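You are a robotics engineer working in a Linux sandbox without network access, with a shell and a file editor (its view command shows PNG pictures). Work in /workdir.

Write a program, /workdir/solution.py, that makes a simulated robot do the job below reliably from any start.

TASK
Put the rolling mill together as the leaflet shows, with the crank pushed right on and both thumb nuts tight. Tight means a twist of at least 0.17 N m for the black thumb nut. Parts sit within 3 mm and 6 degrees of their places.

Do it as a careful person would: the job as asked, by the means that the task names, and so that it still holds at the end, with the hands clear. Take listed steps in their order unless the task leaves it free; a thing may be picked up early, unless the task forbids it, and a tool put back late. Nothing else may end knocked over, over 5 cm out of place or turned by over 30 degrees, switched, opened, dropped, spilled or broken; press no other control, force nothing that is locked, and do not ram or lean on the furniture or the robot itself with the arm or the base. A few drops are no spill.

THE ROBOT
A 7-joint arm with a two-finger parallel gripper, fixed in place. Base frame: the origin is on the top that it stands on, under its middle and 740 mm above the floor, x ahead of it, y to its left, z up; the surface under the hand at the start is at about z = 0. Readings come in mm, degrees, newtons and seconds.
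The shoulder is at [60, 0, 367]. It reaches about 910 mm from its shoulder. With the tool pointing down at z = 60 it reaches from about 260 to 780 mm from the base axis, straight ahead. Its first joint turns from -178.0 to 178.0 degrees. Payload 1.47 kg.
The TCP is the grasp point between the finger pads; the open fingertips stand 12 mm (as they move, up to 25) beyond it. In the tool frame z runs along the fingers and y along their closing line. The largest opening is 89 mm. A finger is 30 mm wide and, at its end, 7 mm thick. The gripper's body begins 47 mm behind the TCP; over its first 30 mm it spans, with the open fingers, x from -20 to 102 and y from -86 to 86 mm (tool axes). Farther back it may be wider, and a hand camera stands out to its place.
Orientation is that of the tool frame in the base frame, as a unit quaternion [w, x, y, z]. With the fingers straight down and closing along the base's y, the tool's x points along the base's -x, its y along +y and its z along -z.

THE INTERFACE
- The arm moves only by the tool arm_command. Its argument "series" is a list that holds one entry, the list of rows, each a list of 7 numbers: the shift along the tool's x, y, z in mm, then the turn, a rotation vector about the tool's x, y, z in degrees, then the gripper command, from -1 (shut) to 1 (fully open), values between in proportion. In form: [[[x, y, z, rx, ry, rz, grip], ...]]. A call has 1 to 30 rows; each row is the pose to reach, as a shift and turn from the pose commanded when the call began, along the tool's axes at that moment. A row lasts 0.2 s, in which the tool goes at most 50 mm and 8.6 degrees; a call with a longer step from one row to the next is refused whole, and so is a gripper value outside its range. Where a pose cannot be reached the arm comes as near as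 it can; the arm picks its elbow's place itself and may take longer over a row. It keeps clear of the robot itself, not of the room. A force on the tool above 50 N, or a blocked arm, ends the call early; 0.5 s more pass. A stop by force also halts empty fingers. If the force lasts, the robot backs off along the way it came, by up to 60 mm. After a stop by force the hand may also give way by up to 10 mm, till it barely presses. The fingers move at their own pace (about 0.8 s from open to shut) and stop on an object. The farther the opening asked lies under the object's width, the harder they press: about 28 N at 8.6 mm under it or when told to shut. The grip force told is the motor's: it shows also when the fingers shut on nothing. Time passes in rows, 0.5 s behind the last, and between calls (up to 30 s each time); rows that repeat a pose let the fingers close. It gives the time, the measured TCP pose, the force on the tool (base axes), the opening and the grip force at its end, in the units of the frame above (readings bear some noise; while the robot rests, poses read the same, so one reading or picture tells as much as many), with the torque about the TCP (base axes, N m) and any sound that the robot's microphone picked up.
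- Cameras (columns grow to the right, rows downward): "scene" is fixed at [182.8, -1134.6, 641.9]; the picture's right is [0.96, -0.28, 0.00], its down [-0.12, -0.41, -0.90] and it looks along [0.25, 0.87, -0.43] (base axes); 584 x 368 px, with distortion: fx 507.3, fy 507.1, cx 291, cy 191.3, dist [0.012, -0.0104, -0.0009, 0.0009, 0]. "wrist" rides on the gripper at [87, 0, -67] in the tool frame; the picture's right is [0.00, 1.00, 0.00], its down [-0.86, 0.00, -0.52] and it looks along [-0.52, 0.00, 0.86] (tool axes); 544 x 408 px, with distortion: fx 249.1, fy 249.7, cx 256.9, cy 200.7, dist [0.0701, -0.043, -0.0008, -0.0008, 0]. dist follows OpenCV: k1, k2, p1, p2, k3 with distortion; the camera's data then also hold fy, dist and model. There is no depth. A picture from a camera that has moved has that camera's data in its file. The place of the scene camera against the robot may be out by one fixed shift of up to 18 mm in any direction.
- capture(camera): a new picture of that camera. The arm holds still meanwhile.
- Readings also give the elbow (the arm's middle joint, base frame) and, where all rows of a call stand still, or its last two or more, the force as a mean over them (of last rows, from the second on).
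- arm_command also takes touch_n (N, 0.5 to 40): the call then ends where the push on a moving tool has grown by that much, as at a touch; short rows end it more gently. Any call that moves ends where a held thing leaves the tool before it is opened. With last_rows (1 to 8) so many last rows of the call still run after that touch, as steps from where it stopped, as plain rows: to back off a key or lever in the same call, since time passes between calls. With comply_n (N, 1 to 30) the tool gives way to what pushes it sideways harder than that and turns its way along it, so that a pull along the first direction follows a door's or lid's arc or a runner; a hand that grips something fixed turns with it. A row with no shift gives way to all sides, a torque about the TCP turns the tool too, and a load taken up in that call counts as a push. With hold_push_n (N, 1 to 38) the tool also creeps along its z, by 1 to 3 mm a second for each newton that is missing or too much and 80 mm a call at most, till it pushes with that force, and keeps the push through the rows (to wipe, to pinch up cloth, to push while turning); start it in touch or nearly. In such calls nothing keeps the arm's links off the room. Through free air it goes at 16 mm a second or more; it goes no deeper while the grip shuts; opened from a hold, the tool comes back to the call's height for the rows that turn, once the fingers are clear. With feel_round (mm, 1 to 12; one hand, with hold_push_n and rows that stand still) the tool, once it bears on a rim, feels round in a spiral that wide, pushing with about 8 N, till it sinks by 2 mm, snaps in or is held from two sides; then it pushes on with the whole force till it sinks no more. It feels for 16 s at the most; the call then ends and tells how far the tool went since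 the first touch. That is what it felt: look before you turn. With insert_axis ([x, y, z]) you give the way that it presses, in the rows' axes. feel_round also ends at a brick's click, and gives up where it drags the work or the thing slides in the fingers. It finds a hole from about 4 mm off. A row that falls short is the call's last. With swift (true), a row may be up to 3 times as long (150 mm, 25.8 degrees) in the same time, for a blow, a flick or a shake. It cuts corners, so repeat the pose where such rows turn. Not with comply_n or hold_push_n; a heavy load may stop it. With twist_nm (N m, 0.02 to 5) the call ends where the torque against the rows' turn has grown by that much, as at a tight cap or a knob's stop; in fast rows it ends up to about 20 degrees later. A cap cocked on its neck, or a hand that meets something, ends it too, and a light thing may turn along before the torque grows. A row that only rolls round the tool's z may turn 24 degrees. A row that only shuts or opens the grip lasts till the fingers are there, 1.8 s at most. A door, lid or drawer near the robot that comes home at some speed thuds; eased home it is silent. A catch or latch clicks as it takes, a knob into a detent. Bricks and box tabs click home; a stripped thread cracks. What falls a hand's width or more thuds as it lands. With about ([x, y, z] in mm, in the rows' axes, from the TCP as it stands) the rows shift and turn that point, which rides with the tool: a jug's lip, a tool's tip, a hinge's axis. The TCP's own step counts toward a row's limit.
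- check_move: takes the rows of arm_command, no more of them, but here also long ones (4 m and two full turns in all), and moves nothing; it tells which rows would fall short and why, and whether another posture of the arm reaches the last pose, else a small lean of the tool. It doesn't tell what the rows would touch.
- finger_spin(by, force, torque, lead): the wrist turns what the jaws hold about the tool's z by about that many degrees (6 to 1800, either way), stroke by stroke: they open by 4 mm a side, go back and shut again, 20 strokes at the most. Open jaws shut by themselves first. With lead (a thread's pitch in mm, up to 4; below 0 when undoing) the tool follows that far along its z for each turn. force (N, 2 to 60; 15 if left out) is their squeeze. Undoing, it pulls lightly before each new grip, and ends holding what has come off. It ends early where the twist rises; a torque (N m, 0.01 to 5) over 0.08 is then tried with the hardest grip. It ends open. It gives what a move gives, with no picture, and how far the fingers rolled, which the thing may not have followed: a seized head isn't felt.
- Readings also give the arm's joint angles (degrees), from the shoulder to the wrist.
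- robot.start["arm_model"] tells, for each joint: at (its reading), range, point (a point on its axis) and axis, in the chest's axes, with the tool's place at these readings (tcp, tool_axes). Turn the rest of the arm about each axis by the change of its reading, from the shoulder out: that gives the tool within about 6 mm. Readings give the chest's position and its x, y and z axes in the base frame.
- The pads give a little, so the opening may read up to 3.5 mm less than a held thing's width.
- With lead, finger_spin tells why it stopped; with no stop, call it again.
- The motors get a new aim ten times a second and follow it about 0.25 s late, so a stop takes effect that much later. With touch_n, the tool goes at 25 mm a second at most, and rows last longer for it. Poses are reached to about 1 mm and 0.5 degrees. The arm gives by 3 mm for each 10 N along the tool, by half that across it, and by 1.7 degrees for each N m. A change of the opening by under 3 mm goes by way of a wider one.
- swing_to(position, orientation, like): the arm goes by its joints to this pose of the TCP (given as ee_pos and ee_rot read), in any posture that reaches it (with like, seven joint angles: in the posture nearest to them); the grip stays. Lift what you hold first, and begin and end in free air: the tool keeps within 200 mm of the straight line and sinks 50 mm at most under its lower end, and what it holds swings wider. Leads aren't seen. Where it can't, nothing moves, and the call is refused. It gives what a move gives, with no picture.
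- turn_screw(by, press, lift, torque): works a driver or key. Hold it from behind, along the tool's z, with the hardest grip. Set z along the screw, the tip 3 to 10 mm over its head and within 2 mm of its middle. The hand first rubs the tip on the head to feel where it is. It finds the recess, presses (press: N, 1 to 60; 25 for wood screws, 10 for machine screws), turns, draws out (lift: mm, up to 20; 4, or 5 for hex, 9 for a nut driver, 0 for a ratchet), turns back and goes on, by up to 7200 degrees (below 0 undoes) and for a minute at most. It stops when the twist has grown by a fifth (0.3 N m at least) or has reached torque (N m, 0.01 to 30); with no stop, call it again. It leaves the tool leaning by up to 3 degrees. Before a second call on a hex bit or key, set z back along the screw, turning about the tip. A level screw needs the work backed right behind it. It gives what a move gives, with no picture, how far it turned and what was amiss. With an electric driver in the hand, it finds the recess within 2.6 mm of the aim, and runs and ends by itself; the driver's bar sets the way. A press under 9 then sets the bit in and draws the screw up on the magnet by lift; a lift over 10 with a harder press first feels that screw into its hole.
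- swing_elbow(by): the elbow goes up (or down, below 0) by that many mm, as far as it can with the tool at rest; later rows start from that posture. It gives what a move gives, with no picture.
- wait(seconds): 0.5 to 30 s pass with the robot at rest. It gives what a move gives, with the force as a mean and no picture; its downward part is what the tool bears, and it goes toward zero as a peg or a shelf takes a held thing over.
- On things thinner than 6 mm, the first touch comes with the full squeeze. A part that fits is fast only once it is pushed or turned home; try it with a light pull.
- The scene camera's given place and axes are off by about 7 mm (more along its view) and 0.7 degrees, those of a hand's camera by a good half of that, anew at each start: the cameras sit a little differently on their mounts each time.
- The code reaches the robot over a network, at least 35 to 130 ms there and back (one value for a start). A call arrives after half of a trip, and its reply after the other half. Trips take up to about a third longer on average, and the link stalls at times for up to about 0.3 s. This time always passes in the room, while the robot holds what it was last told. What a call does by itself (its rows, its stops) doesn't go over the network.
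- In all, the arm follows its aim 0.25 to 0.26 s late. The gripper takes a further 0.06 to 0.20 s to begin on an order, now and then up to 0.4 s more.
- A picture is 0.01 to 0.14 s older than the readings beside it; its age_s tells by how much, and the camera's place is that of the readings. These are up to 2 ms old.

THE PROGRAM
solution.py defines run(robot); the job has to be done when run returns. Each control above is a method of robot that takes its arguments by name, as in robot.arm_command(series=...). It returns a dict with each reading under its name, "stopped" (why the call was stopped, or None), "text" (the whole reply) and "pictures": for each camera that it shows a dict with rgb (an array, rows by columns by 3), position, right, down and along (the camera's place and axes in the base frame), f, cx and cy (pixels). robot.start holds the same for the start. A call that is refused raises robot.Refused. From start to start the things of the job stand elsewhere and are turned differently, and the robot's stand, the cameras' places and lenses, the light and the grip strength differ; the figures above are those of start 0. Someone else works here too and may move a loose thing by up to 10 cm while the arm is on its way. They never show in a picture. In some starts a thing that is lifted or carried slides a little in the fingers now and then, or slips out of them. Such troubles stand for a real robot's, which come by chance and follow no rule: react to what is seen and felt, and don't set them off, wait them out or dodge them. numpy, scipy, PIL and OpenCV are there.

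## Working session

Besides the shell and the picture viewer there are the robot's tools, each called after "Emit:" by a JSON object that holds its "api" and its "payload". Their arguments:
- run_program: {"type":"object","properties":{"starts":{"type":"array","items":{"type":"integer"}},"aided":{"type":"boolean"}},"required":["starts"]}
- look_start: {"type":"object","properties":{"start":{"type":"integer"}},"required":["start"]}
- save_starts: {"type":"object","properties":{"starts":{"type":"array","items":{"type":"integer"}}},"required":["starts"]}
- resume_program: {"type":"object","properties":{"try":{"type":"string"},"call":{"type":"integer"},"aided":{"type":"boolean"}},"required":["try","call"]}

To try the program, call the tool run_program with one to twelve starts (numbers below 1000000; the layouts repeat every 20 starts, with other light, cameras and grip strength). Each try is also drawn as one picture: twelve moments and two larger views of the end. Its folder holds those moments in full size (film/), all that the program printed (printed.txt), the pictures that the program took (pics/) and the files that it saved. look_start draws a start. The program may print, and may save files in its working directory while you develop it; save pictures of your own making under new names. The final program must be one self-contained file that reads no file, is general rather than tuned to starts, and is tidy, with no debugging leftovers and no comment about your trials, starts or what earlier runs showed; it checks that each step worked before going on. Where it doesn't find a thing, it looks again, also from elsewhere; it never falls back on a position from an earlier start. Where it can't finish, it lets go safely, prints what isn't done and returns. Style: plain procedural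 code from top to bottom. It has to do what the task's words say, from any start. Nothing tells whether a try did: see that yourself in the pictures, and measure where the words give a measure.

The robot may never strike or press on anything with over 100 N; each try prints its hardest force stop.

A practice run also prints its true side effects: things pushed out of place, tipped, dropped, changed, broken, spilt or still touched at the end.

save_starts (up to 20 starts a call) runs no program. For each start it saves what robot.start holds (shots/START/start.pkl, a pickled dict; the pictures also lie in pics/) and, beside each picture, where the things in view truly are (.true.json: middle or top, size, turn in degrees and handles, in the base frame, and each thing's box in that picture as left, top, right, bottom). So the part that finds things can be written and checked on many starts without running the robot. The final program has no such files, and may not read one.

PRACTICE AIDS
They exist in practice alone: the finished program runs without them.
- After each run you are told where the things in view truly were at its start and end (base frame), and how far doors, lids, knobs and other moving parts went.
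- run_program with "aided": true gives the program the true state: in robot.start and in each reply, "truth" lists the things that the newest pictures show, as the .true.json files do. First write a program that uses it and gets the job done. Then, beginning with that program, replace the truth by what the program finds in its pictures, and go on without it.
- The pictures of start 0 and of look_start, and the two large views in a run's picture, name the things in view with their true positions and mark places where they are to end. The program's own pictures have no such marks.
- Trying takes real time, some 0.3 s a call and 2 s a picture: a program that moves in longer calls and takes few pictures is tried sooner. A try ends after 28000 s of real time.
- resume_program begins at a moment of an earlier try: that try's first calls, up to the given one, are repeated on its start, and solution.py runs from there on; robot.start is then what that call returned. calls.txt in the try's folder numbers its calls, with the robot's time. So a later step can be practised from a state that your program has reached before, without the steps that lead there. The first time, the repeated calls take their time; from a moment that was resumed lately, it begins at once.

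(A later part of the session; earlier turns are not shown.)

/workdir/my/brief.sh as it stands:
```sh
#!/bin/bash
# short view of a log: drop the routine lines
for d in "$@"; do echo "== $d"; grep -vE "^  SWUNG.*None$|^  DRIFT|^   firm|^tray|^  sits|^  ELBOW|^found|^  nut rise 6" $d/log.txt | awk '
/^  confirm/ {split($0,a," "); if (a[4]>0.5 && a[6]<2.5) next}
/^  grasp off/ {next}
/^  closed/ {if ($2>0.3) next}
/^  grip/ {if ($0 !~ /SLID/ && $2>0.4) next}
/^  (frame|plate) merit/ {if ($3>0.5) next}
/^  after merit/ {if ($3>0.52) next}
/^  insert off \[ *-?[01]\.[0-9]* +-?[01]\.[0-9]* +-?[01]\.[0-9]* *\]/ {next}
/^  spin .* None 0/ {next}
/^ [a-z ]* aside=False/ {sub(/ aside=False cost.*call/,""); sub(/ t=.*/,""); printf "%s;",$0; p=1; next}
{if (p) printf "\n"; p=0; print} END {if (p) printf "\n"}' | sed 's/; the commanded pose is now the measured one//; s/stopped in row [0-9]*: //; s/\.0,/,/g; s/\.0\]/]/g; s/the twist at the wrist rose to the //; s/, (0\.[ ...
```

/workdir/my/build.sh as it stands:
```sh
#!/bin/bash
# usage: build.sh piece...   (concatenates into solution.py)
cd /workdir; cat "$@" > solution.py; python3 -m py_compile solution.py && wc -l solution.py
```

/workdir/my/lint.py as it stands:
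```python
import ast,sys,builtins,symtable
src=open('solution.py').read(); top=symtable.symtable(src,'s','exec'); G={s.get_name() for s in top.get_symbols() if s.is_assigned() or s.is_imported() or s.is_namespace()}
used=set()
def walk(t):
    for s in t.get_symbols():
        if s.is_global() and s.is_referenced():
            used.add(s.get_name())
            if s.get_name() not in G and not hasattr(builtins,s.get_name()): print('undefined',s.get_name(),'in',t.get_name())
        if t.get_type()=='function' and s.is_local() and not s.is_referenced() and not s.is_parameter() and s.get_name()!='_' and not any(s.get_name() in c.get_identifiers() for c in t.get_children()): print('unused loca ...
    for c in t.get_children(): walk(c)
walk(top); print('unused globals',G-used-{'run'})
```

```bash
cd /workdir && my/build.sh $(cat my/pieces) my/devhooks.py; for s in 48 53 55 60; do my/brief.sh runs/028_start$s | grep -vE "^  (tap|spin|nut rise|LATE)|^LATE|^frame" | cut -c1-150 | uniq; done
```

```text
2012 solution.py
== runs/028_start48
 bearing 36; bearing 53;
  insert off [-0.7 -0.6  3.2] True force [ 2.  -0.2  1.6] gap 24.3
  feel: it sank and bears again, or is held from two sides [-0.   2.5 -2. ] [0.9 0.2 8. ] 0
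 long roller 73;
  look 3 bearing [ 356. -173.   24.] [('', 0.78, [355, -174, 24], 1), ('', 0.76, [319, -208, 24], 1)]
 bearing 98;
!! bearing: the grasp missed
  look 3 bearing [ 356. -174.   24.] []
  look 6 bearing [ 356. -174.   25.] [('', 0.74, [407, -89, 23], 1)]
  look 3 bearing [407. -89.  23.] [('', 0.74, [406, -89, 24], 1)]
 bearing 125;
  look 3 bearing [ 319. -208.   24.] [('', 0.77, [319, -208, 24], 1)]
 bearing 147; grooved roller 164; pressure block 182;
  look 3 pressure block [ 467. -144.   11.] [('', 0.8, [467, -143, 11], 15), ('', 0.41, [422, -170, 19], 67)]
 pressure block 205; guard 222;
 plate 244; nut 261;
 nut 292;
 gear 322; gear 339; handle 355;
  closed 0.25 [-0.3  0.2  0. ] 0.0
 crank aside=True cost 1.1 lean 21 call 372 t=895
  put down short 0.4 True force [-0.1 -0.5 -0.9] tilt 0
  look 3 crank [ 396. -129.   37.] [('', 0.67, [396, -128, 37], 0), ('', 0.5, [370, -128, 38], 5)]
 crank 392;
  after merit 0.51 True
== runs/028_start53
 bearing 36; bearing 55; long roller 72; bearing 91;
!! bearing: the grasp missed
  look 3 bearing [417. -83.  24.] [('', 0.83, [396, -179, 24], 0)]
  look 3 bearing [ 396. -179.   24.] [('', 0.87, [396, -179, 24], 1)]
 bearing 111;
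  look 3 bearing [ 273. -326.   11.] [('', 0.75, [272, -327, 12], 91)]
 bearing aside=True cost 8.4 lean 41 call 136 t=230
  put down short -2.2 True force [ 0.1 -0.4  0.1] tilt 0
 bearing 153; grooved roller 170; pressure block 189; pressure block 207; guard 223;
  look 3 plate [662. 354.  18.] [('', 0.86, [662, 354, 19], 7)]
 plate 247; nut 263;
 nut 292;
 gear 319; gear 336; handle 352;
  confirm flat=True merit 0.39 moved 1.7 [1.7 4. ] tilt 0
!! handle: it doesn't lie as it seemed to
  look 3 handle [626. 148.  42.] [('', 0.6, [625, 149, 43], 0)]
 handle 362; crank 379;
  insert off [-2.1 -0.2 -0. ] True force [-0.1 -0.1  0.5] gap 21.4
== runs/028_start55
 bearing 35; bearing 53; long roller 70; bearing 89;
!! bearing: it slipped in the fingers or out of them
  look 6 bearing [468. 132.  25.] [('', 0.71, [541, -70, 12], 90), ('', 0.37, [497, 46, 140], 169)]
  look 3 bearing [541. -70.  12.] [('', 0.76, [541, -71, 12], 89)]
 bearing aside=True cost 9.0 lean 49 call 116 t=213
  put down short 0.3 True force [ 0.3  0.7 -0.3] tilt 0
 bearing 134;
  grip 0.73 drop 2 [0.47 0.58 0.73 0.68 0.5  0.49 0.49 0.43 0.44 0.37 0.35] SLID
  look 3 bearing [ 235. -275.   21.] [('', 0.83, [235, -275, 21], 18)]
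 bearing 158;
!! bearing: it slipped in the fingers or out of them
  look 6 bearing [ 233. -278.   25.] [('', 0.77, [236, -274, 21], 20)]
  look 3 bearing [ 236. -274.   21.] [('', 0.82, [236, -274, 22], 20)]
 bearing 184; grooved roller 200; pressure block 219;
  look 3 pressure block [ 306. -337.   13.] [('', 0.82, [306, -338, 13], 25)]
 pressure block 242; guard 259;
  look 3 plate [650. 310.  26.] [('', 0.81, [650, 310, 26], 5)]
 plate 283;
  grip 0.56 drop 3 [0.35 0.4  0.5  0.56 0.49 0.38 0.32 0.28 0.26 0.25 0.27] SLID
  insert off [-0.1  0.1 18.6] True force [-0.2 -0.2 -1.4] gap 21.9
  feel: None [-0.3 -0.6 -3.6] [-0.7 -0.9  6.6] 0
 nut 301;
  look 3 nut [781.  89.  11.] [('', 0.74, [781, 89, 11], 49)]
 nut aside=True cost 8.0 lean 11 call 338 t=701
  put down short 0.4 True force [-0.5  0.5  0.3] tilt 0
 nut 356;
 gear 385; gear 402; handle 418;
 crank aside=True cost 1.9 lean 19 call 435 t=994
  put down short 0.1 True force [-1.1  0.4  1.3] tilt 0
  look 3 crank [ 426. -163.   37.] [('', 0.71, [426, -163, 37], 0), ('', 0.53, [404, -149, 39], 6)]
 crank 455;
== runs/028_start60
 bearing 34; bearing 53; long roller 71; bearing 88; bearing 105;
  grip 0.73 drop 3 [0.5  0.47 0.54 0.73 0.67 0.51 0.49 0.45 0.41 0.44 0.34] SLID
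 grooved roller 122; pressure block 139; pressure block 156;
  look 3 guard [412.  77.   8.] [('', 0.84, [413, 77, 9], 90), ('', 0.29, [403, 85, 24], 90), ('', 0.18, [492, -6, 122], 97)]
 guard aside=True cost 33.0 lean 10 call 179 t=296
  put down short -0.5 True force [ 0.5 -0.2  1.6] tilt 90
  look 3 guard [ 328. -241.   17.] [('', 0.86, [328, -242, 17], 90)]
 guard aside=True cost 10.9 lean 40 call 202 t=340
  grip 0.85 drop 3 [0.72 0.79 0.85 0.85 0.79 0.66 0.59 0.58 0.55 0.43 0.37] SLID
  put down short -2.1 True force [-0.3 -0.9 -0.3] tilt 0
  look 3 guard [ 328. -241.   60.] [('', 0.8, [329, -241, 62], 0), ('', 0.27, [260, -245, 35], 91), ('', 0.26, [322, -209, 31], 87)]
 guard 222;
!! guard: it slipped in the fingers or out of them
  look 6 guard [ 321. -240.   25.] [('', 0.86, [325, -153, 30], 90), ('', 0.29, [319, -154, 14], 90), ('', 0.28, [329, -187, 63], 178)]
  look 3 guard [ 325. -153.   30.] [('', 0.85, [325, -153, 30], 90), ('', 0.63, [323, -131, 29], 90), ('', 0.31, [323, -120, 55], 3)]
 guard ROUGH aside=True cost 34.7 lean 0 call 246 t=415
  grip 0.40 drop 0  
  put down short -0.4 True force [0.5 0.6 0.9] tilt 90
  look 3 guard [ 441. -124.   30.] [('', 0.82, [439, -119, 30], 90), ('', 0.41, [466, -103, 63], 178), ('', 0.27, [425, -117, 13], 90)]
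 guard aside=True cost 10.0 lean 30 call 268 t=458
  put down short 0.3 True force [-0.4  1.1 -0.6] tilt 0
  look 3 guard [ 440. -124.   62.] [('', 0.8, [441, -124, 62], 180), ('', 0.33, [407, -151, 34], 95)]
 guard aside=True cost 41.3 lean 50 call 289 t=496
  put down short 0.2 True force [0.  0.3 0.9] tilt 90
  look 3 guard [ 441. -123.   17.] [('', 0.87, [441, -123, 17], 90)]
 guard aside=True cost 31.1 lean 1 call 310 t=534
  grip 0.87 drop 1 [0.76 0.87 0.68 0.61 0.59 0.59 0.6  0.59 0.59 0.58 0.58] SLID
  put down short -1.2 True force [0.1 0.4 0.1] tilt 90
  look 3 guard [ 442. -124.   16.] [('', 0.9, [442, -124, 17], 90), ('', 0.41, [435, -114, 29], 90)]
 guard aside=True cost 9.7 lean 30 call 329 t=569
  put down short 0.6 True force [-0.2  0.4  0.3] tilt 0
  look 3 guard [397. 128.  55.] [('', 0.81, [397, 127, 54], 0)]
 guard 352;
  look 3 plate [526. 235.  25.] [('', 0.86, [526, 234, 26], 11)]
 plate 375; nut 391;
 nut 420;
 gear 448;
  grip 0.37 drop 0  
!! gear: it doesn't sit in the fingers as it did
  grip 0.40 drop 2 [0.35 0.39 0.4  0.38 0.31 0.27 0.25 0.21 0.18 0.17 0.13 0.11 0.1  0.11
 0.09 0.07 0.07 0.07 0.06 0.06 0.06 0.05 0.05 0.05 0.05] SLID
  put down short -0.9 True force [-0.3  0.5  0.5] tilt 0
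  look 3 gear [444. 171.   4.] [('', 0.54, [444, 171, 5], 0)]
 gear 473; gear 490;
  look 3 handle [762. 403.   9.] [('', 0.7, [764, 405, 12], 102)]
 handle aside=True cost 40.4 lean 28 call 514 t=1146
!! handle: it slipped in the fingers or out of them
  look 6 handle [ 459. -101.   25.] []
  leads handle []
  leads handle [(0.63, [620, 175, 21], 101)]
  look 3 handle [620. 175.  21.] [('', 0.71, [620, 175, 20], 102)]
 handle aside=True cost 17.0 lean 22 call 581 t=1245
  grip 0.13 drop 6 [0.08 0.08 0.07 0.1  0.11 0.13 0.13 0.12 0.1  0.11 0.1 ] SLID
!! handle: it slipped in the fingers or out of them
  look 6 handle [ 440. -145.   25.] [('', 0.65, [443, -70, 18], 107)]
  look 3 handle [443. -70.  18.] [('', 0.72, [443, -69, 18], 107)]
 handle aside=True cost 38.8 lean 12 call 610 t=1303
  put down short -6.8 False force [0.3 0.7 2.1] tilt 107
  look 3 handle [ 441. -124.   23.] [('', 0.74, [441, -123, 20], 102)]
 handle aside=True cost 13.7 lean 62 call 632 t=1342
!! handle: the grasp missed
  look 3 handle [ 442. -123.   20.] [('', 0.63, [441, -123, 20], 102)]
 handle aside=True cost 18.1 lean 62 call 647 t=1369
!! handle: it slipped in the fingers or out of them
  look 6 handle [ 430. -143.   25.] [('', 0.74, [455, -129, 34], 0)]
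  look 3 handle [ 455. -129.   34.] [('', 0.68, [454, -129, 34], 0)]
 handle 672;
 crank aside=True cost 0.9 lean 19 call 689 t=1440
  put down short -0.3 True force [-1.   0.3  0.8] tilt 0
  look 3 crank [444. 171.  29.] [('', 0.68, [444, 171, 29], 1), ('', 0.5, [421, 158, 32], 8)]
 crank 713;
```

```bash
cd /workdir && python3 my/lint.py; wc -l solution.py; cat my/pieces; ls my
```

```text
unused local a rod
unused local pitch cog
unused local tooth cog
unused local k cog
unused local z cog
unused local b bearing_solids
unused local spots white_of
unused local line nearest_edges
unused local around best_views
unused local margin floors_for
unused local here floors_for
unused local offsets find_trays
unused local in_reach paint_spots
unused local k paint_spots
unused local taken find_parts
unused local points room
unused local axes room
unused local grip follow
unused local row choose_grasp
unused local pads measure_grip
unused local model resting_poses
unused local attempt tighten
unused globals {'time'}
2012 solution.py
[ctx3 07:10] planner: batch sifting, self-collision filter in make_choice, release up to 20 deg short of a rest (short_of). MC nearly all OK.
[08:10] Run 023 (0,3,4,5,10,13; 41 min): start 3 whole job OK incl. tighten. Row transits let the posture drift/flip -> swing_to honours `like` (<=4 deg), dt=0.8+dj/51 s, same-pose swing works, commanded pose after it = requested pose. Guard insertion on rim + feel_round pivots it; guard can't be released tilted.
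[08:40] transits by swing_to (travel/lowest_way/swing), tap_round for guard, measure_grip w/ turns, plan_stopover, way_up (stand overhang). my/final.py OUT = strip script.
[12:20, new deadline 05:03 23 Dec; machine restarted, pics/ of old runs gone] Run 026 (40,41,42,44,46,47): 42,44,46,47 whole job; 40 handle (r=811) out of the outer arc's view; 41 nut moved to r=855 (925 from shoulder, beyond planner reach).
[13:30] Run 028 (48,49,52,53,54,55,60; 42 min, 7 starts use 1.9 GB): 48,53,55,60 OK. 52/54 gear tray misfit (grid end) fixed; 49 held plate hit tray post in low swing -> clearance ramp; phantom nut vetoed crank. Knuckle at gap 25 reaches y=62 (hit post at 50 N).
src/a_head.py src/b_solid.py src/c_parts.py src/d_sight.py src/d_match.py src/d_find.py src/e_arm.py src/f_look.py src/g_plan.py src/h_work.py src/i_job.py
P5.pkl
P5b.pkl
ba.py
brief.sh
build.sh
c1.py
c2.py
c3.py
c4.py
c5.py
c6.py
col.sh
d5.py
d6.py
d_frame.py
d_parts.py
dev.py
devhooks.py
e1.py
e2.py
e3.py
e4.py
e5.py
ed1.py
ed2.py
ed3.py
ed4.py
ed5.py
ed6.py
ed7.py
ed8.py
el.py
final.py
fitdim.py
fixeasel.py
g1.py
g2.py
g3.py
g4.py
geo.py
h1.py
h2.py
h3.py
h4.py
i13.py
i13b.py
i13c.py
i13d.py
i13e.py
i_exp.py
k1.py
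k2.py
k3.py
k4.py
l1.py
lint.py
load.py
m_collect.py
m_exp.py
m_mech.py
m_survey.py
m_swing.py
mc.py
meas.py
mem.txt
mlib.py
mock.py
mont.py
mont0.png
mont1.png
mont2.png
notes.py
o1.txt
p1.py
p2.py
p3.py
pieces
q.py
r1.py
r2.py
scene.py
show.py
src_v1
sub.py
summ.py
summ2.py
t.png
t2.png
t3.png
t4.png
t_ik.py
tj.py
tr.py
v1.py
v2.py
v3.py
v4.py
v5.py
v6.py
v7.py
w1.py
w10.py
w11.py
w2.py
w3.py
w4.py
w5.py
w6.py
w7.py
w8.py
w9.py
x1.py
```

```bash
cd /workdir && my/build.sh $(cat my/pieces) my/devhooks.py && python3 -c "import ast;ast.parse(open('solution.py').read())" && ls my/nospin my/resume.txt 2>&1; free -m; df -h /workdir | tail -1
```

```text
2012 solution.py
ls: cannot access 'my/nospin': No such file or directory
ls: cannot access 'my/resume.txt': No such file or directory
               total        used        free      shared  buff/cache   available
Mem:            3984         337        3691          13         158        3647
Swap:              0           0           0
/dev/vda        252G  7.7G   74G  10% /
```

Emit:
{"api": "run_program", "payload": {"starts": [72,74,69,51,45,50,58,43]}}

```text
start 72: the program ran to its end; ended at 921 s after 403 calls; force stops 0; side effects: none; picture: runs/029_start72/film.png
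truly, at the start (base frame, mm): rolling mill frame middle [256.0, 412.0, 74.0], turned 84.0 degrees; bronze bearing block middle [440.0, 142.0, 24.0], turned -5.0 degrees; bronze bearing block middle [489.0, 213.0, 20.0], turned 103.0 degrees; bronze bearing block middle [434.0, 323.0, 16.0], turned 11.0 degrees; bronze bearing block middle [201.0, 296.0, 16.0], turned -52.0 degrees; long shaft roller middle [226.0, 133.0, 28.0], turned 90.0 degrees; steel pressure block middle [376.0, 108.0, 14.0], turned 159.0 degrees; grooved roller middle [291.0, 119.0, 28.0], turned 90.0 degrees; steel pressure block middle [507.0, 24.0, 6.0], turned -11.0 degrees; yellow gear guard middle [368.0, -78.0, 54.0], turned 171.0 degrees; mill top plate middle [416.0, 478.0, 16.0], turned 86.0 degrees; brass adjusting gear middle [360.0, 575.0, 21.0], turned 88.0 degrees; brass adjusting gear middle [363.0, 660.0, 21.0], turned 88.0 degrees; red adjusting handle middle [483.0, 629.0, 26.0], turned -28.0 degrees; rolling mill crank middle [272.0, 788.0, 37.0], turned 84.0 degrees; black thumb nut middle [300.0, 541.0, 16.0], turned 72.0 degrees
truly, at the end (base frame, mm): rolling mill frame middle [256.0, 412.0, 74.0], turned 84.0 degrees; bronze bearing block middle [262.0, 466.0, 97.0], turned 84.0 degrees; bronze bearing block middle [262.0, 466.0, 66.0], turned 84.0 degrees; long shaft roller middle [259.0, 435.0, 66.0], turned 84.0 degrees; steel pressure block middle [254.0, 387.0, 118.0], turned 84.0 degrees; grooved roller middle [257.0, 422.0, 97.0], turned 84.0 degrees; steel pressure block middle [262.0, 466.0, 118.0], turned -96.0 degrees; yellow gear guard middle [251.0, 365.0, 66.0], turned 83.0 degrees; mill top plate middle [258.0, 427.0, 138.0], turned 84.0 degrees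; brass adjusting gear middle [254.0, 387.0, 141.0], turned 69.0 degrees; brass adjusting gear middle [263.0, 467.0, 141.0], turned 39.0 degrees; red adjusting handle middle [258.0, 427.0, 162.0], turned -96.0 degrees; rolling mill crank middle [265.0, 502.0, 47.0], turned 84.0 degrees; black thumb nut middle [293.0, 382.0, 143.0], turned 97.0 degrees; black thumb nut middle [222.0, 471.0, 143.0], turned -14.0 degrees; rolling mill leaflet middle [14.0, 448.0, 133.0], turned 96.0 degrees

start 74: the program ran to its end; ended at 2138 s after 1048 calls; force stops 0; side effects: none; picture: runs/029_start74/film.png
truly, at the start (base frame, mm): rolling mill frame middle [253.0, 396.0, 74.0], turned -154.0 degrees; bronze bearing block middle [433.0, -59.0, 12.0], turned 114.0 degrees; bronze bearing block middle [321.0, 249.0, 21.0], turned -155.0 degrees; bronze bearing block middle [432.0, 395.0, 16.0], turned 106.0 degrees; bronze bearing block middle [501.0, 107.0, 16.0], turned 105.0 degrees; long shaft roller middle [218.0, 121.0, 28.0], turned 88.0 degrees; steel pressure block middle [384.0, 300.0, 6.0], turned 104.0 degrees; grooved roller middle [283.0, 104.0, 28.0], turned 88.0 degrees; steel pressure block middle [453.0, 470.0, 6.0], turned 14.0 degrees; yellow gear guard middle [375.0, 127.0, 62.0], turned -174.0 degrees; mill top plate middle [247.0, 587.0, 28.0], turned 117.0 degrees; brass adjusting gear middle [365.0, 570.0, 21.0], turned 90.0 degrees; brass adjusting gear middle [365.0, 655.0, 21.0], turned 90.0 degrees; red adjusting handle middle [140.0, 646.0, 26.0], turned 86.0 degrees; rolling mill crank middle [216.0, 735.0, 37.0], turned 120.0 degrees; black thumb nut middle [488.0, 541.0, 8.0], turned 101.0 degrees
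truly, at the end (base frame, mm): rolling mill frame middle [253.0, 396.0, 74.0], turned -154.0 degrees; bronze bearing block middle [203.0, 372.0, 97.0], turned -154.0 degrees; bronze bearing block middle [276.0, 407.0, 97.0], turned 26.0 degrees; bronze bearing block middle [203.0, 372.0, 66.0], turned -154.0 degrees; long shaft roller middle [234.0, 387.0, 66.0], turned -154.0 degrees; steel pressure block middle [204.0, 372.0, 118.0], turned -154.0 degrees; grooved roller middle [245.0, 393.0, 97.0], turned -154.0 degrees; steel pressure block middle [276.0, 407.0, 118.0], turned 26.0 degrees; yellow gear guard middle [297.0, 416.0, 66.0], turned -154.0 degrees; mill top plate middle [240.0, 390.0, 138.0], turned 26.0 degrees; brass adjusting gear middle [277.0, 408.0, 141.0], turned 11.0 degrees; brass adjusting gear middle [205.0, 372.0, 141.0], turned 101.0 degrees; red adjusting handle middle [241.0, 389.0, 162.0], turned 25.0 degrees; rolling mill crank middle [417.0, 182.0, 37.0], turned 25.0 degrees; black thumb nut middle [258.0, 442.0, 143.0], turned 148.0 degrees; black thumb nut middle [222.0, 336.0, 143.0], turned -15.0 degrees
Not done: crank (the crank couldn't be fitted)

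start 69: the program ran to its end; ended at 1039 s after 455 calls; force stops 0; side effects: none; picture: runs/029_start69/film.png
truly, at the start (base frame, mm): rolling mill frame middle [467.0, 97.0, 74.0], turned -94.0 degrees; bronze bearing block middle [428.0, -273.0, 16.0], turned 62.0 degrees; bronze bearing block middle [219.0, -249.0, 20.0], turned -67.0 degrees; bronze bearing block middle [564.0, -72.0, 16.0], turned -125.0 degrees; bronze bearing block middle [304.0, -322.0, 22.0], turned -102.0 degrees; long shaft roller middle [254.0, -66.0, 28.0], turned 45.0 degrees; steel pressure block middle [386.0, -148.0, 14.0], turned 45.0 degrees; grooved roller middle [290.0, -122.0, 28.0], turned 45.0 degrees; steel pressure block middle [366.0, -25.0, 14.0], turned 16.0 degrees; yellow gear guard middle [473.0, -132.0, 62.0], turned 118.0 degrees; mill top plate middle [684.0, 361.0, 20.0], turned 169.0 degrees; brass adjusting gear middle [661.0, 145.0, 21.0], turned 45.0 degrees; brass adjusting gear middle [721.0, 205.0, 21.0], turned 45.0 degrees; red adjusting handle middle [583.0, 5.0, 26.0], turned -161.0 degrees; rolling mill crank middle [758.0, 272.0, 37.0], turned -153.0 degrees; black thumb nut middle [837.0, 121.0, 8.0], turned -105.0 degrees
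truly, at the end (base frame, mm): rolling mill frame middle [467.0, 97.0, 74.0], turned -94.0 degrees; bronze bearing block middle [469.0, 123.0, 66.0], turned 86.0 degrees; bronze bearing block middle [463.0, 42.0, 97.0], turned -95.0 degrees; bronze bearing block middle [463.0, 43.0, 66.0], turned -94.0 degrees; bronze bearing block middle [469.0, 123.0, 97.0], turned -94.0 degrees; long shaft roller middle [466.0, 76.0, 66.0], turned -94.0 degrees; grooved roller middle [466.0, 89.0, 97.0], turned -94.0 degrees; steel pressure block middle [463.0, 42.0, 118.0], turned 86.0 degrees; yellow gear guard middle [471.0, 145.0, 66.0], turned -94.0 degrees; mill top plate middle [467.0, 83.0, 138.0], turned 86.0 degrees; brass adjusting gear middle [470.0, 122.0, 141.0], turned 56.0 degrees; brass adjusting gear middle [464.0, 42.0, 141.0], turned 56.0 degrees; red adjusting handle middle [466.0, 82.0, 162.0], turned -94.0 degrees; rolling mill crank middle [461.0, 5.0, 47.0], turned -94.0 degrees; black thumb nut middle [503.0, 40.0, 143.0], turned -134.0 degrees; black thumb nut middle [429.0, 125.0, 143.0], turned 100.0 degrees

start 51: the program ran to its end; ended at 1206 s after 545 calls; force stops 0; side effects: none; picture: runs/029_start51/film.png
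truly, at the start (base frame, mm): rolling mill frame middle [482.0, 2.0, 74.0], turned 47.0 degrees; bronze bearing block middle [405.0, -129.0, 24.0], turned 103.0 degrees; bronze bearing block middle [453.0, -301.0, 20.0], turned -175.0 degrees; bronze bearing block middle [306.0, -397.0, 19.0], turned 88.0 degrees; bronze bearing block middle [294.0, -17.0, 20.0], turned -144.0 degrees; long shaft roller middle [264.0, -124.0, 28.0], turned 43.0 degrees; steel pressure block middle [601.0, -154.0, 6.0], turned -76.0 degrees; grooved roller middle [299.0, -181.0, 28.0], turned 43.0 degrees; steel pressure block middle [298.0, -285.0, 14.0], turned -70.0 degrees; yellow gear guard middle [386.0, 42.0, 54.0], turned -63.0 degrees; mill top plate middle [552.0, 164.0, 28.0], turned 24.0 degrees; brass adjusting gear middle [661.0, 74.0, 21.0], turned 45.0 degrees; brass adjusting gear middle [721.0, 134.0, 21.0], turned 45.0 degrees; red adjusting handle middle [776.0, 233.0, 34.0], turned 71.0 degrees; rolling mill crank middle [722.0, 301.0, 37.0], turned 86.0 degrees; black thumb nut middle [642.0, -53.0, 8.0], turned -141.0 degrees
truly, at the end (base frame, mm): rolling mill frame middle [482.0, 2.0, 74.0], turned 47.0 degrees; long shaft roller middle [497.0, 19.0, 66.0], turned 47.0 degrees; steel pressure block middle [465.0, -17.0, 118.0], turned -133.0 degrees; yellow gear guard middle [449.0, -33.0, 66.0], turned 47.0 degrees; mill top plate middle [493.0, 13.0, 138.0], turned 47.0 degrees; brass adjusting gear middle [466.0, -16.0, 141.0], turned 32.0 degrees; brass adjusting gear middle [520.0, 42.0, 141.0], turned -13.0 degrees; red adjusting handle middle [493.0, 14.0, 162.0], turned 47.0 degrees; rolling mill crank middle [544.0, 69.0, 47.0], turned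 47.0 degrees; black thumb nut middle [490.0, 70.0, 143.0], turned 151.0 degrees; black thumb nut middle [494.0, -43.0, 143.0], turned 11.0 degrees; rolling mill leaflet middle [313.0, 205.0, 133.0], turned 40.0 degrees; gear board middle [693.0, 163.0, 40.0], turned 45.0 degrees

start 45: the program ran to its end; ended at 1019 s after 435 calls; force stops 0; side effects: none; picture: runs/029_start45/film.png
truly, at the start (base frame, mm): rolling mill frame middle [518.0, -30.0, 74.0], turned 64.0 degrees; bronze bearing block middle [447.0, -161.0, 20.0], turned -80.0 degrees; bronze bearing block middle [158.0, -225.0, 24.0], turned -61.0 degrees; bronze bearing block middle [238.0, -236.0, 24.0], turned -69.0 degrees; bronze bearing block middle [274.0, -342.0, 21.0], turned -145.0 degrees; long shaft roller middle [178.0, -76.0, 28.0], turned 45.0 degrees; steel pressure block middle [382.0, -238.0, 11.0], turned -97.0 degrees; grooved roller middle [214.0, -132.0, 28.0], turned 45.0 degrees; steel pressure block middle [325.0, -198.0, 14.0], turned -169.0 degrees; yellow gear guard middle [261.0, 52.0, 13.0], turned -160.0 degrees; mill top plate middle [405.0, 112.0, 12.0], turned 136.0 degrees; brass adjusting gear middle [577.0, 154.0, 21.0], turned 35.0 degrees; brass adjusting gear middle [647.0, 203.0, 21.0], turned 35.0 degrees; red adjusting handle middle [650.0, 408.0, 34.0], turned 56.0 degrees; rolling mill crank middle [669.0, 317.0, 37.0], turned -168.0 degrees; black thumb nut middle [666.0, 91.0, 16.0], turned -9.0 degrees
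truly, at the end (base frame, mm): rolling mill frame middle [518.0, -30.0, 74.0], turned 64.0 degrees; long shaft roller middle [529.0, -9.0, 66.0], turned 64.0 degrees; steel pressure block middle [508.0, -53.0, 118.0], turned -116.0 degrees; yellow gear guard middle [497.0, -73.0, 66.0], turned 63.0 degrees; mill top plate middle [525.0, -17.0, 138.0], turned -116.0 degrees; brass adjusting gear middle [543.0, 20.0, 141.0], turned 34.0 degrees; brass adjusting gear middle [508.0, -52.0, 141.0], turned 19.0 degrees; red adjusting handle middle [526.0, -16.0, 162.0], turned 64.0 degrees; rolling mill crank middle [559.0, 52.0, 47.0], turned 64.0 degrees; black thumb nut middle [507.0, 37.0, 143.0], turned -41.0 degrees; black thumb nut middle [543.0, -70.0, 143.0], turned -9.0 degrees; rolling mill leaflet middle [267.0, 287.0, 133.0], turned 47.0 degrees; gear board middle [624.0, 236.0, 40.0], turned 35.0 degrees

start 50: the program ran to its end; ended at 1292 s after 582 calls; force stops 1, the hardest at 50 N; side effects: none; picture: runs/029_start50/film.png
truly, at the start (base frame, mm): rolling mill frame middle [442.0, 138.0, 74.0], turned -142.0 degrees; bronze bearing block middle [445.0, -178.0, 19.0], turned 175.0 degrees; bronze bearing block middle [268.0, 80.0, 24.0], turned -22.0 degrees; bronze bearing block middle [610.0, 70.0, 16.0], turned -131.0 degrees; bronze bearing block middle [508.0, 54.0, 16.0], turned 151.0 degrees; long shaft roller middle [219.0, -30.0, 28.0], turned 45.0 degrees; steel pressure block middle [325.0, 4.0, 14.0], turned -3.0 degrees; grooved roller middle [255.0, -86.0, 28.0], turned 45.0 degrees; steel pressure block middle [444.0, -15.0, 6.0], turned -179.0 degrees; yellow gear guard middle [254.0, -254.0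, 62.0], turned -56.0 degrees; mill top plate middle [562.0, 287.0, 28.0], turned 43.0 degrees; brass adjusting gear middle [620.0, 191.0, 21.0], turned 43.0 degrees; brass adjusting gear middle [682.0, 249.0, 21.0], turned 43.0 degrees; red adjusting handle middle [763.0, 320.0, 34.0], turned 75.0 degrees; rolling mill crank middle [665.0, 363.0, 37.0], turned 171.0 degrees; black thumb nut middle [674.0, 67.0, 12.0], turned -142.0 degrees
truly, at the end (base frame, mm): rolling mill frame middle [442.0, 138.0, 74.0], turned -142.0 degrees; bronze bearing block middle [399.0, 104.0, 97.0], turned -142.0 degrees; bronze bearing block middle [399.0, 104.0, 66.0], turned 38.0 degrees; bronze bearing block middle [462.0, 153.0, 66.0], turned -142.0 degrees; bronze bearing block middle [462.0, 153.0, 97.0], turned 38.0 degrees; long shaft roller middle [425.0, 124.0, 66.0], turned -141.0 degrees; steel pressure block middle [400.0, 103.0, 118.0], turned -142.0 degrees; grooved roller middle [435.0, 132.0, 97.0], turned -142.0 degrees; yellow gear guard middle [480.0, 166.0, 66.0], turned -142.0 degrees; mill top plate middle [431.0, 129.0, 138.0], turned 38.0 degrees; brass adjusting gear middle [463.0, 154.0, 141.0], turned 24.0 degrees; brass adjusting gear middle [400.0, 105.0, 141.0], turned -7.0 degrees; red adjusting handle middle [431.0, 130.0, 162.0], turned -141.0 degrees; rolling mill crank middle [371.0, 81.0, 47.0], turned -142.0 degrees; black thumb nut middle [437.0, 184.0, 143.0], turned -60.0 degrees; black thumb nut middle [424.0, 72.0, 143.0], turned -77.0 degrees

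start 58: the program ran to its end; ended at 1213 s after 552 calls; force stops 0; side effects: none; picture: runs/029_start58/film.png
truly, at the start (base frame, mm): rolling mill frame middle [549.0, 31.0, 74.0], turned 34.0 degrees; bronze bearing block middle [310.0, -309.0, 24.0], turned 30.0 degrees; bronze bearing block middle [610.0, -65.0, 16.0], turned -144.0 degrees; bronze bearing block middle [465.0, -108.0, 24.0], turned 35.0 degrees; bronze bearing block middle [290.0, -14.0, 19.0], turned 123.0 degrees; long shaft roller middle [289.0, -101.0, 28.0], turned 45.0 degrees; steel pressure block middle [364.0, -387.0, 10.0], turned -54.0 degrees; grooved roller middle [325.0, -157.0, 28.0], turned 45.0 degrees; steel pressure block middle [507.0, -254.0, 10.0], turned -8.0 degrees; yellow gear guard middle [440.0, 9.0, 19.0], turned -1.0 degrees; mill top plate middle [635.0, 198.0, 28.0], turned 48.0 degrees; brass adjusting gear middle [702.0, 107.0, 21.0], turned 48.0 degrees; brass adjusting gear middle [759.0, 170.0, 21.0], turned 48.0 degrees; red adjusting handle middle [802.0, 291.0, 34.0], turned 98.0 degrees; rolling mill crank middle [654.0, 301.0, 37.0], turned -10.0 degrees; black thumb nut middle [662.0, -29.0, 8.0], turned 128.0 degrees
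truly, at the end (base frame, mm): rolling mill frame middle [549.0, 31.0, 74.0], turned 33.0 degrees; bronze bearing block middle [594.0, 62.0, 66.0], turned 34.0 degrees; bronze bearing block middle [594.0, 62.0, 97.0], turned -146.0 degrees; long shaft roller middle [568.0, 44.0, 66.0], turned 34.0 degrees; steel pressure block middle [528.0, 17.0, 118.0], turned -146.0 degrees; grooved roller middle [557.0, 36.0, 97.0], turned 35.0 degrees; yellow gear guard middle [509.0, 5.0, 66.0], turned 33.0 degrees; mill top plate middle [562.0, 40.0, 138.0], turned 34.0 degrees; brass adjusting gear middle [530.0, 18.0, 141.0], turned 19.0 degrees; brass adjusting gear middle [595.0, 63.0, 141.0], turned 4.0 degrees; red adjusting handle middle [563.0, 40.0, 162.0], turned 34.0 degrees; rolling mill crank middle [625.0, 82.0, 47.0], turned 34.0 degrees; black thumb nut middle [573.0, 95.0, 143.0], turned 140.0 degrees; black thumb nut middle [550.0, -16.0, 143.0], turned -140.0 degrees; rolling mill leaflet middle [337.0, 215.0, 133.0], turned 46.0 degrees; roller board middle [354.0, -177.0, 15.0], turned 45.0 degrees

start 43: the program ran to its end; ended at 616 s after 379 calls; force stops 0; side effects: mill pad0 on the floor; picture: runs/029_start43/film.png
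truly, at the start (base frame, mm): rolling mill frame middle [513.0, 50.0, 74.0], turned 52.0 degrees; bronze bearing block middle [400.0, -373.0, 16.0], turned 31.0 degrees; bronze bearing block middle [339.0, -322.0, 24.0], turned -152.0 degrees; bronze bearing block middle [302.0, -255.0, 24.0], turned -158.0 degrees; bronze bearing block middle [512.0, -195.0, 24.0], turned -2.0 degrees; long shaft roller middle [289.0, -101.0, 28.0], turned 45.0 degrees; steel pressure block middle [478.0, -265.0, 12.0], turned -78.0 degrees; grooved roller middle [325.0, -157.0, 28.0], turned 45.0 degrees; steel pressure block middle [301.0, -396.0, 6.0], turned 117.0 degrees; yellow gear guard middle [542.0, -93.0, 54.0], turned -121.0 degrees; mill top plate middle [824.0, 271.0, 20.0], turned -153.0 degrees; brass adjusting gear middle [697.0, 110.0, 21.0], turned 45.0 degrees; brass adjusting gear middle [757.0, 170.0, 21.0], turned 45.0 degrees; red adjusting handle middle [652.0, -16.0, 26.0], turned 50.0 degrees; rolling mill crank middle [697.0, 424.0, 23.0], turned -73.0 degrees; black thumb nut middle [670.0, 46.0, 8.0], turned 125.0 degrees
truly, at the end (base frame, mm): rolling mill frame middle [513.0, 50.0, 74.0], turned 52.0 degrees; bronze bearing block middle [548.0, 94.0, 97.0], turned 52.0 degrees; bronze bearing block middle [547.0, 95.0, 66.0], turned -128.0 degrees; bronze bearing block middle [499.0, 31.0, 97.0], turned -128.0 degrees; bronze bearing block middle [498.0, 31.0, 66.0], turned 52.0 degrees; long shaft roller middle [528.0, 70.0, 66.0], turned 52.0 degrees; grooved roller middle [520.0, 58.0, 97.0], turned 52.0 degrees; steel pressure block middle [498.0, 30.0, 118.0], turned 52.0 degrees; yellow gear guard middle [542.0, -93.0, 54.0], turned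 -121.0 degrees; mill top plate middle [824.0, 271.0, 20.0], turned -153.0 degrees; brass adjusting gear middle [697.0, 110.0, 21.0], turned 45.0 degrees; brass adjusting gear middle [757.0, 170.0, 21.0], turned 45.0 degrees; red adjusting handle middle [652.0, -16.0, 26.0], turned 50.0 degrees; rolling mill crank middle [697.0, 424.0, 23.0], turned -73.0 degrees; black thumb nut middle [670.0, 46.0, 8.0], turned 125.0 degrees; black thumb nut middle [672.0, 170.0, 16.0], turned 19.0 degrees
Not done: pressure block, guard, plate, nut, nut, gear, gear, handle, crank (the pressure block couldn't be fitted)
```

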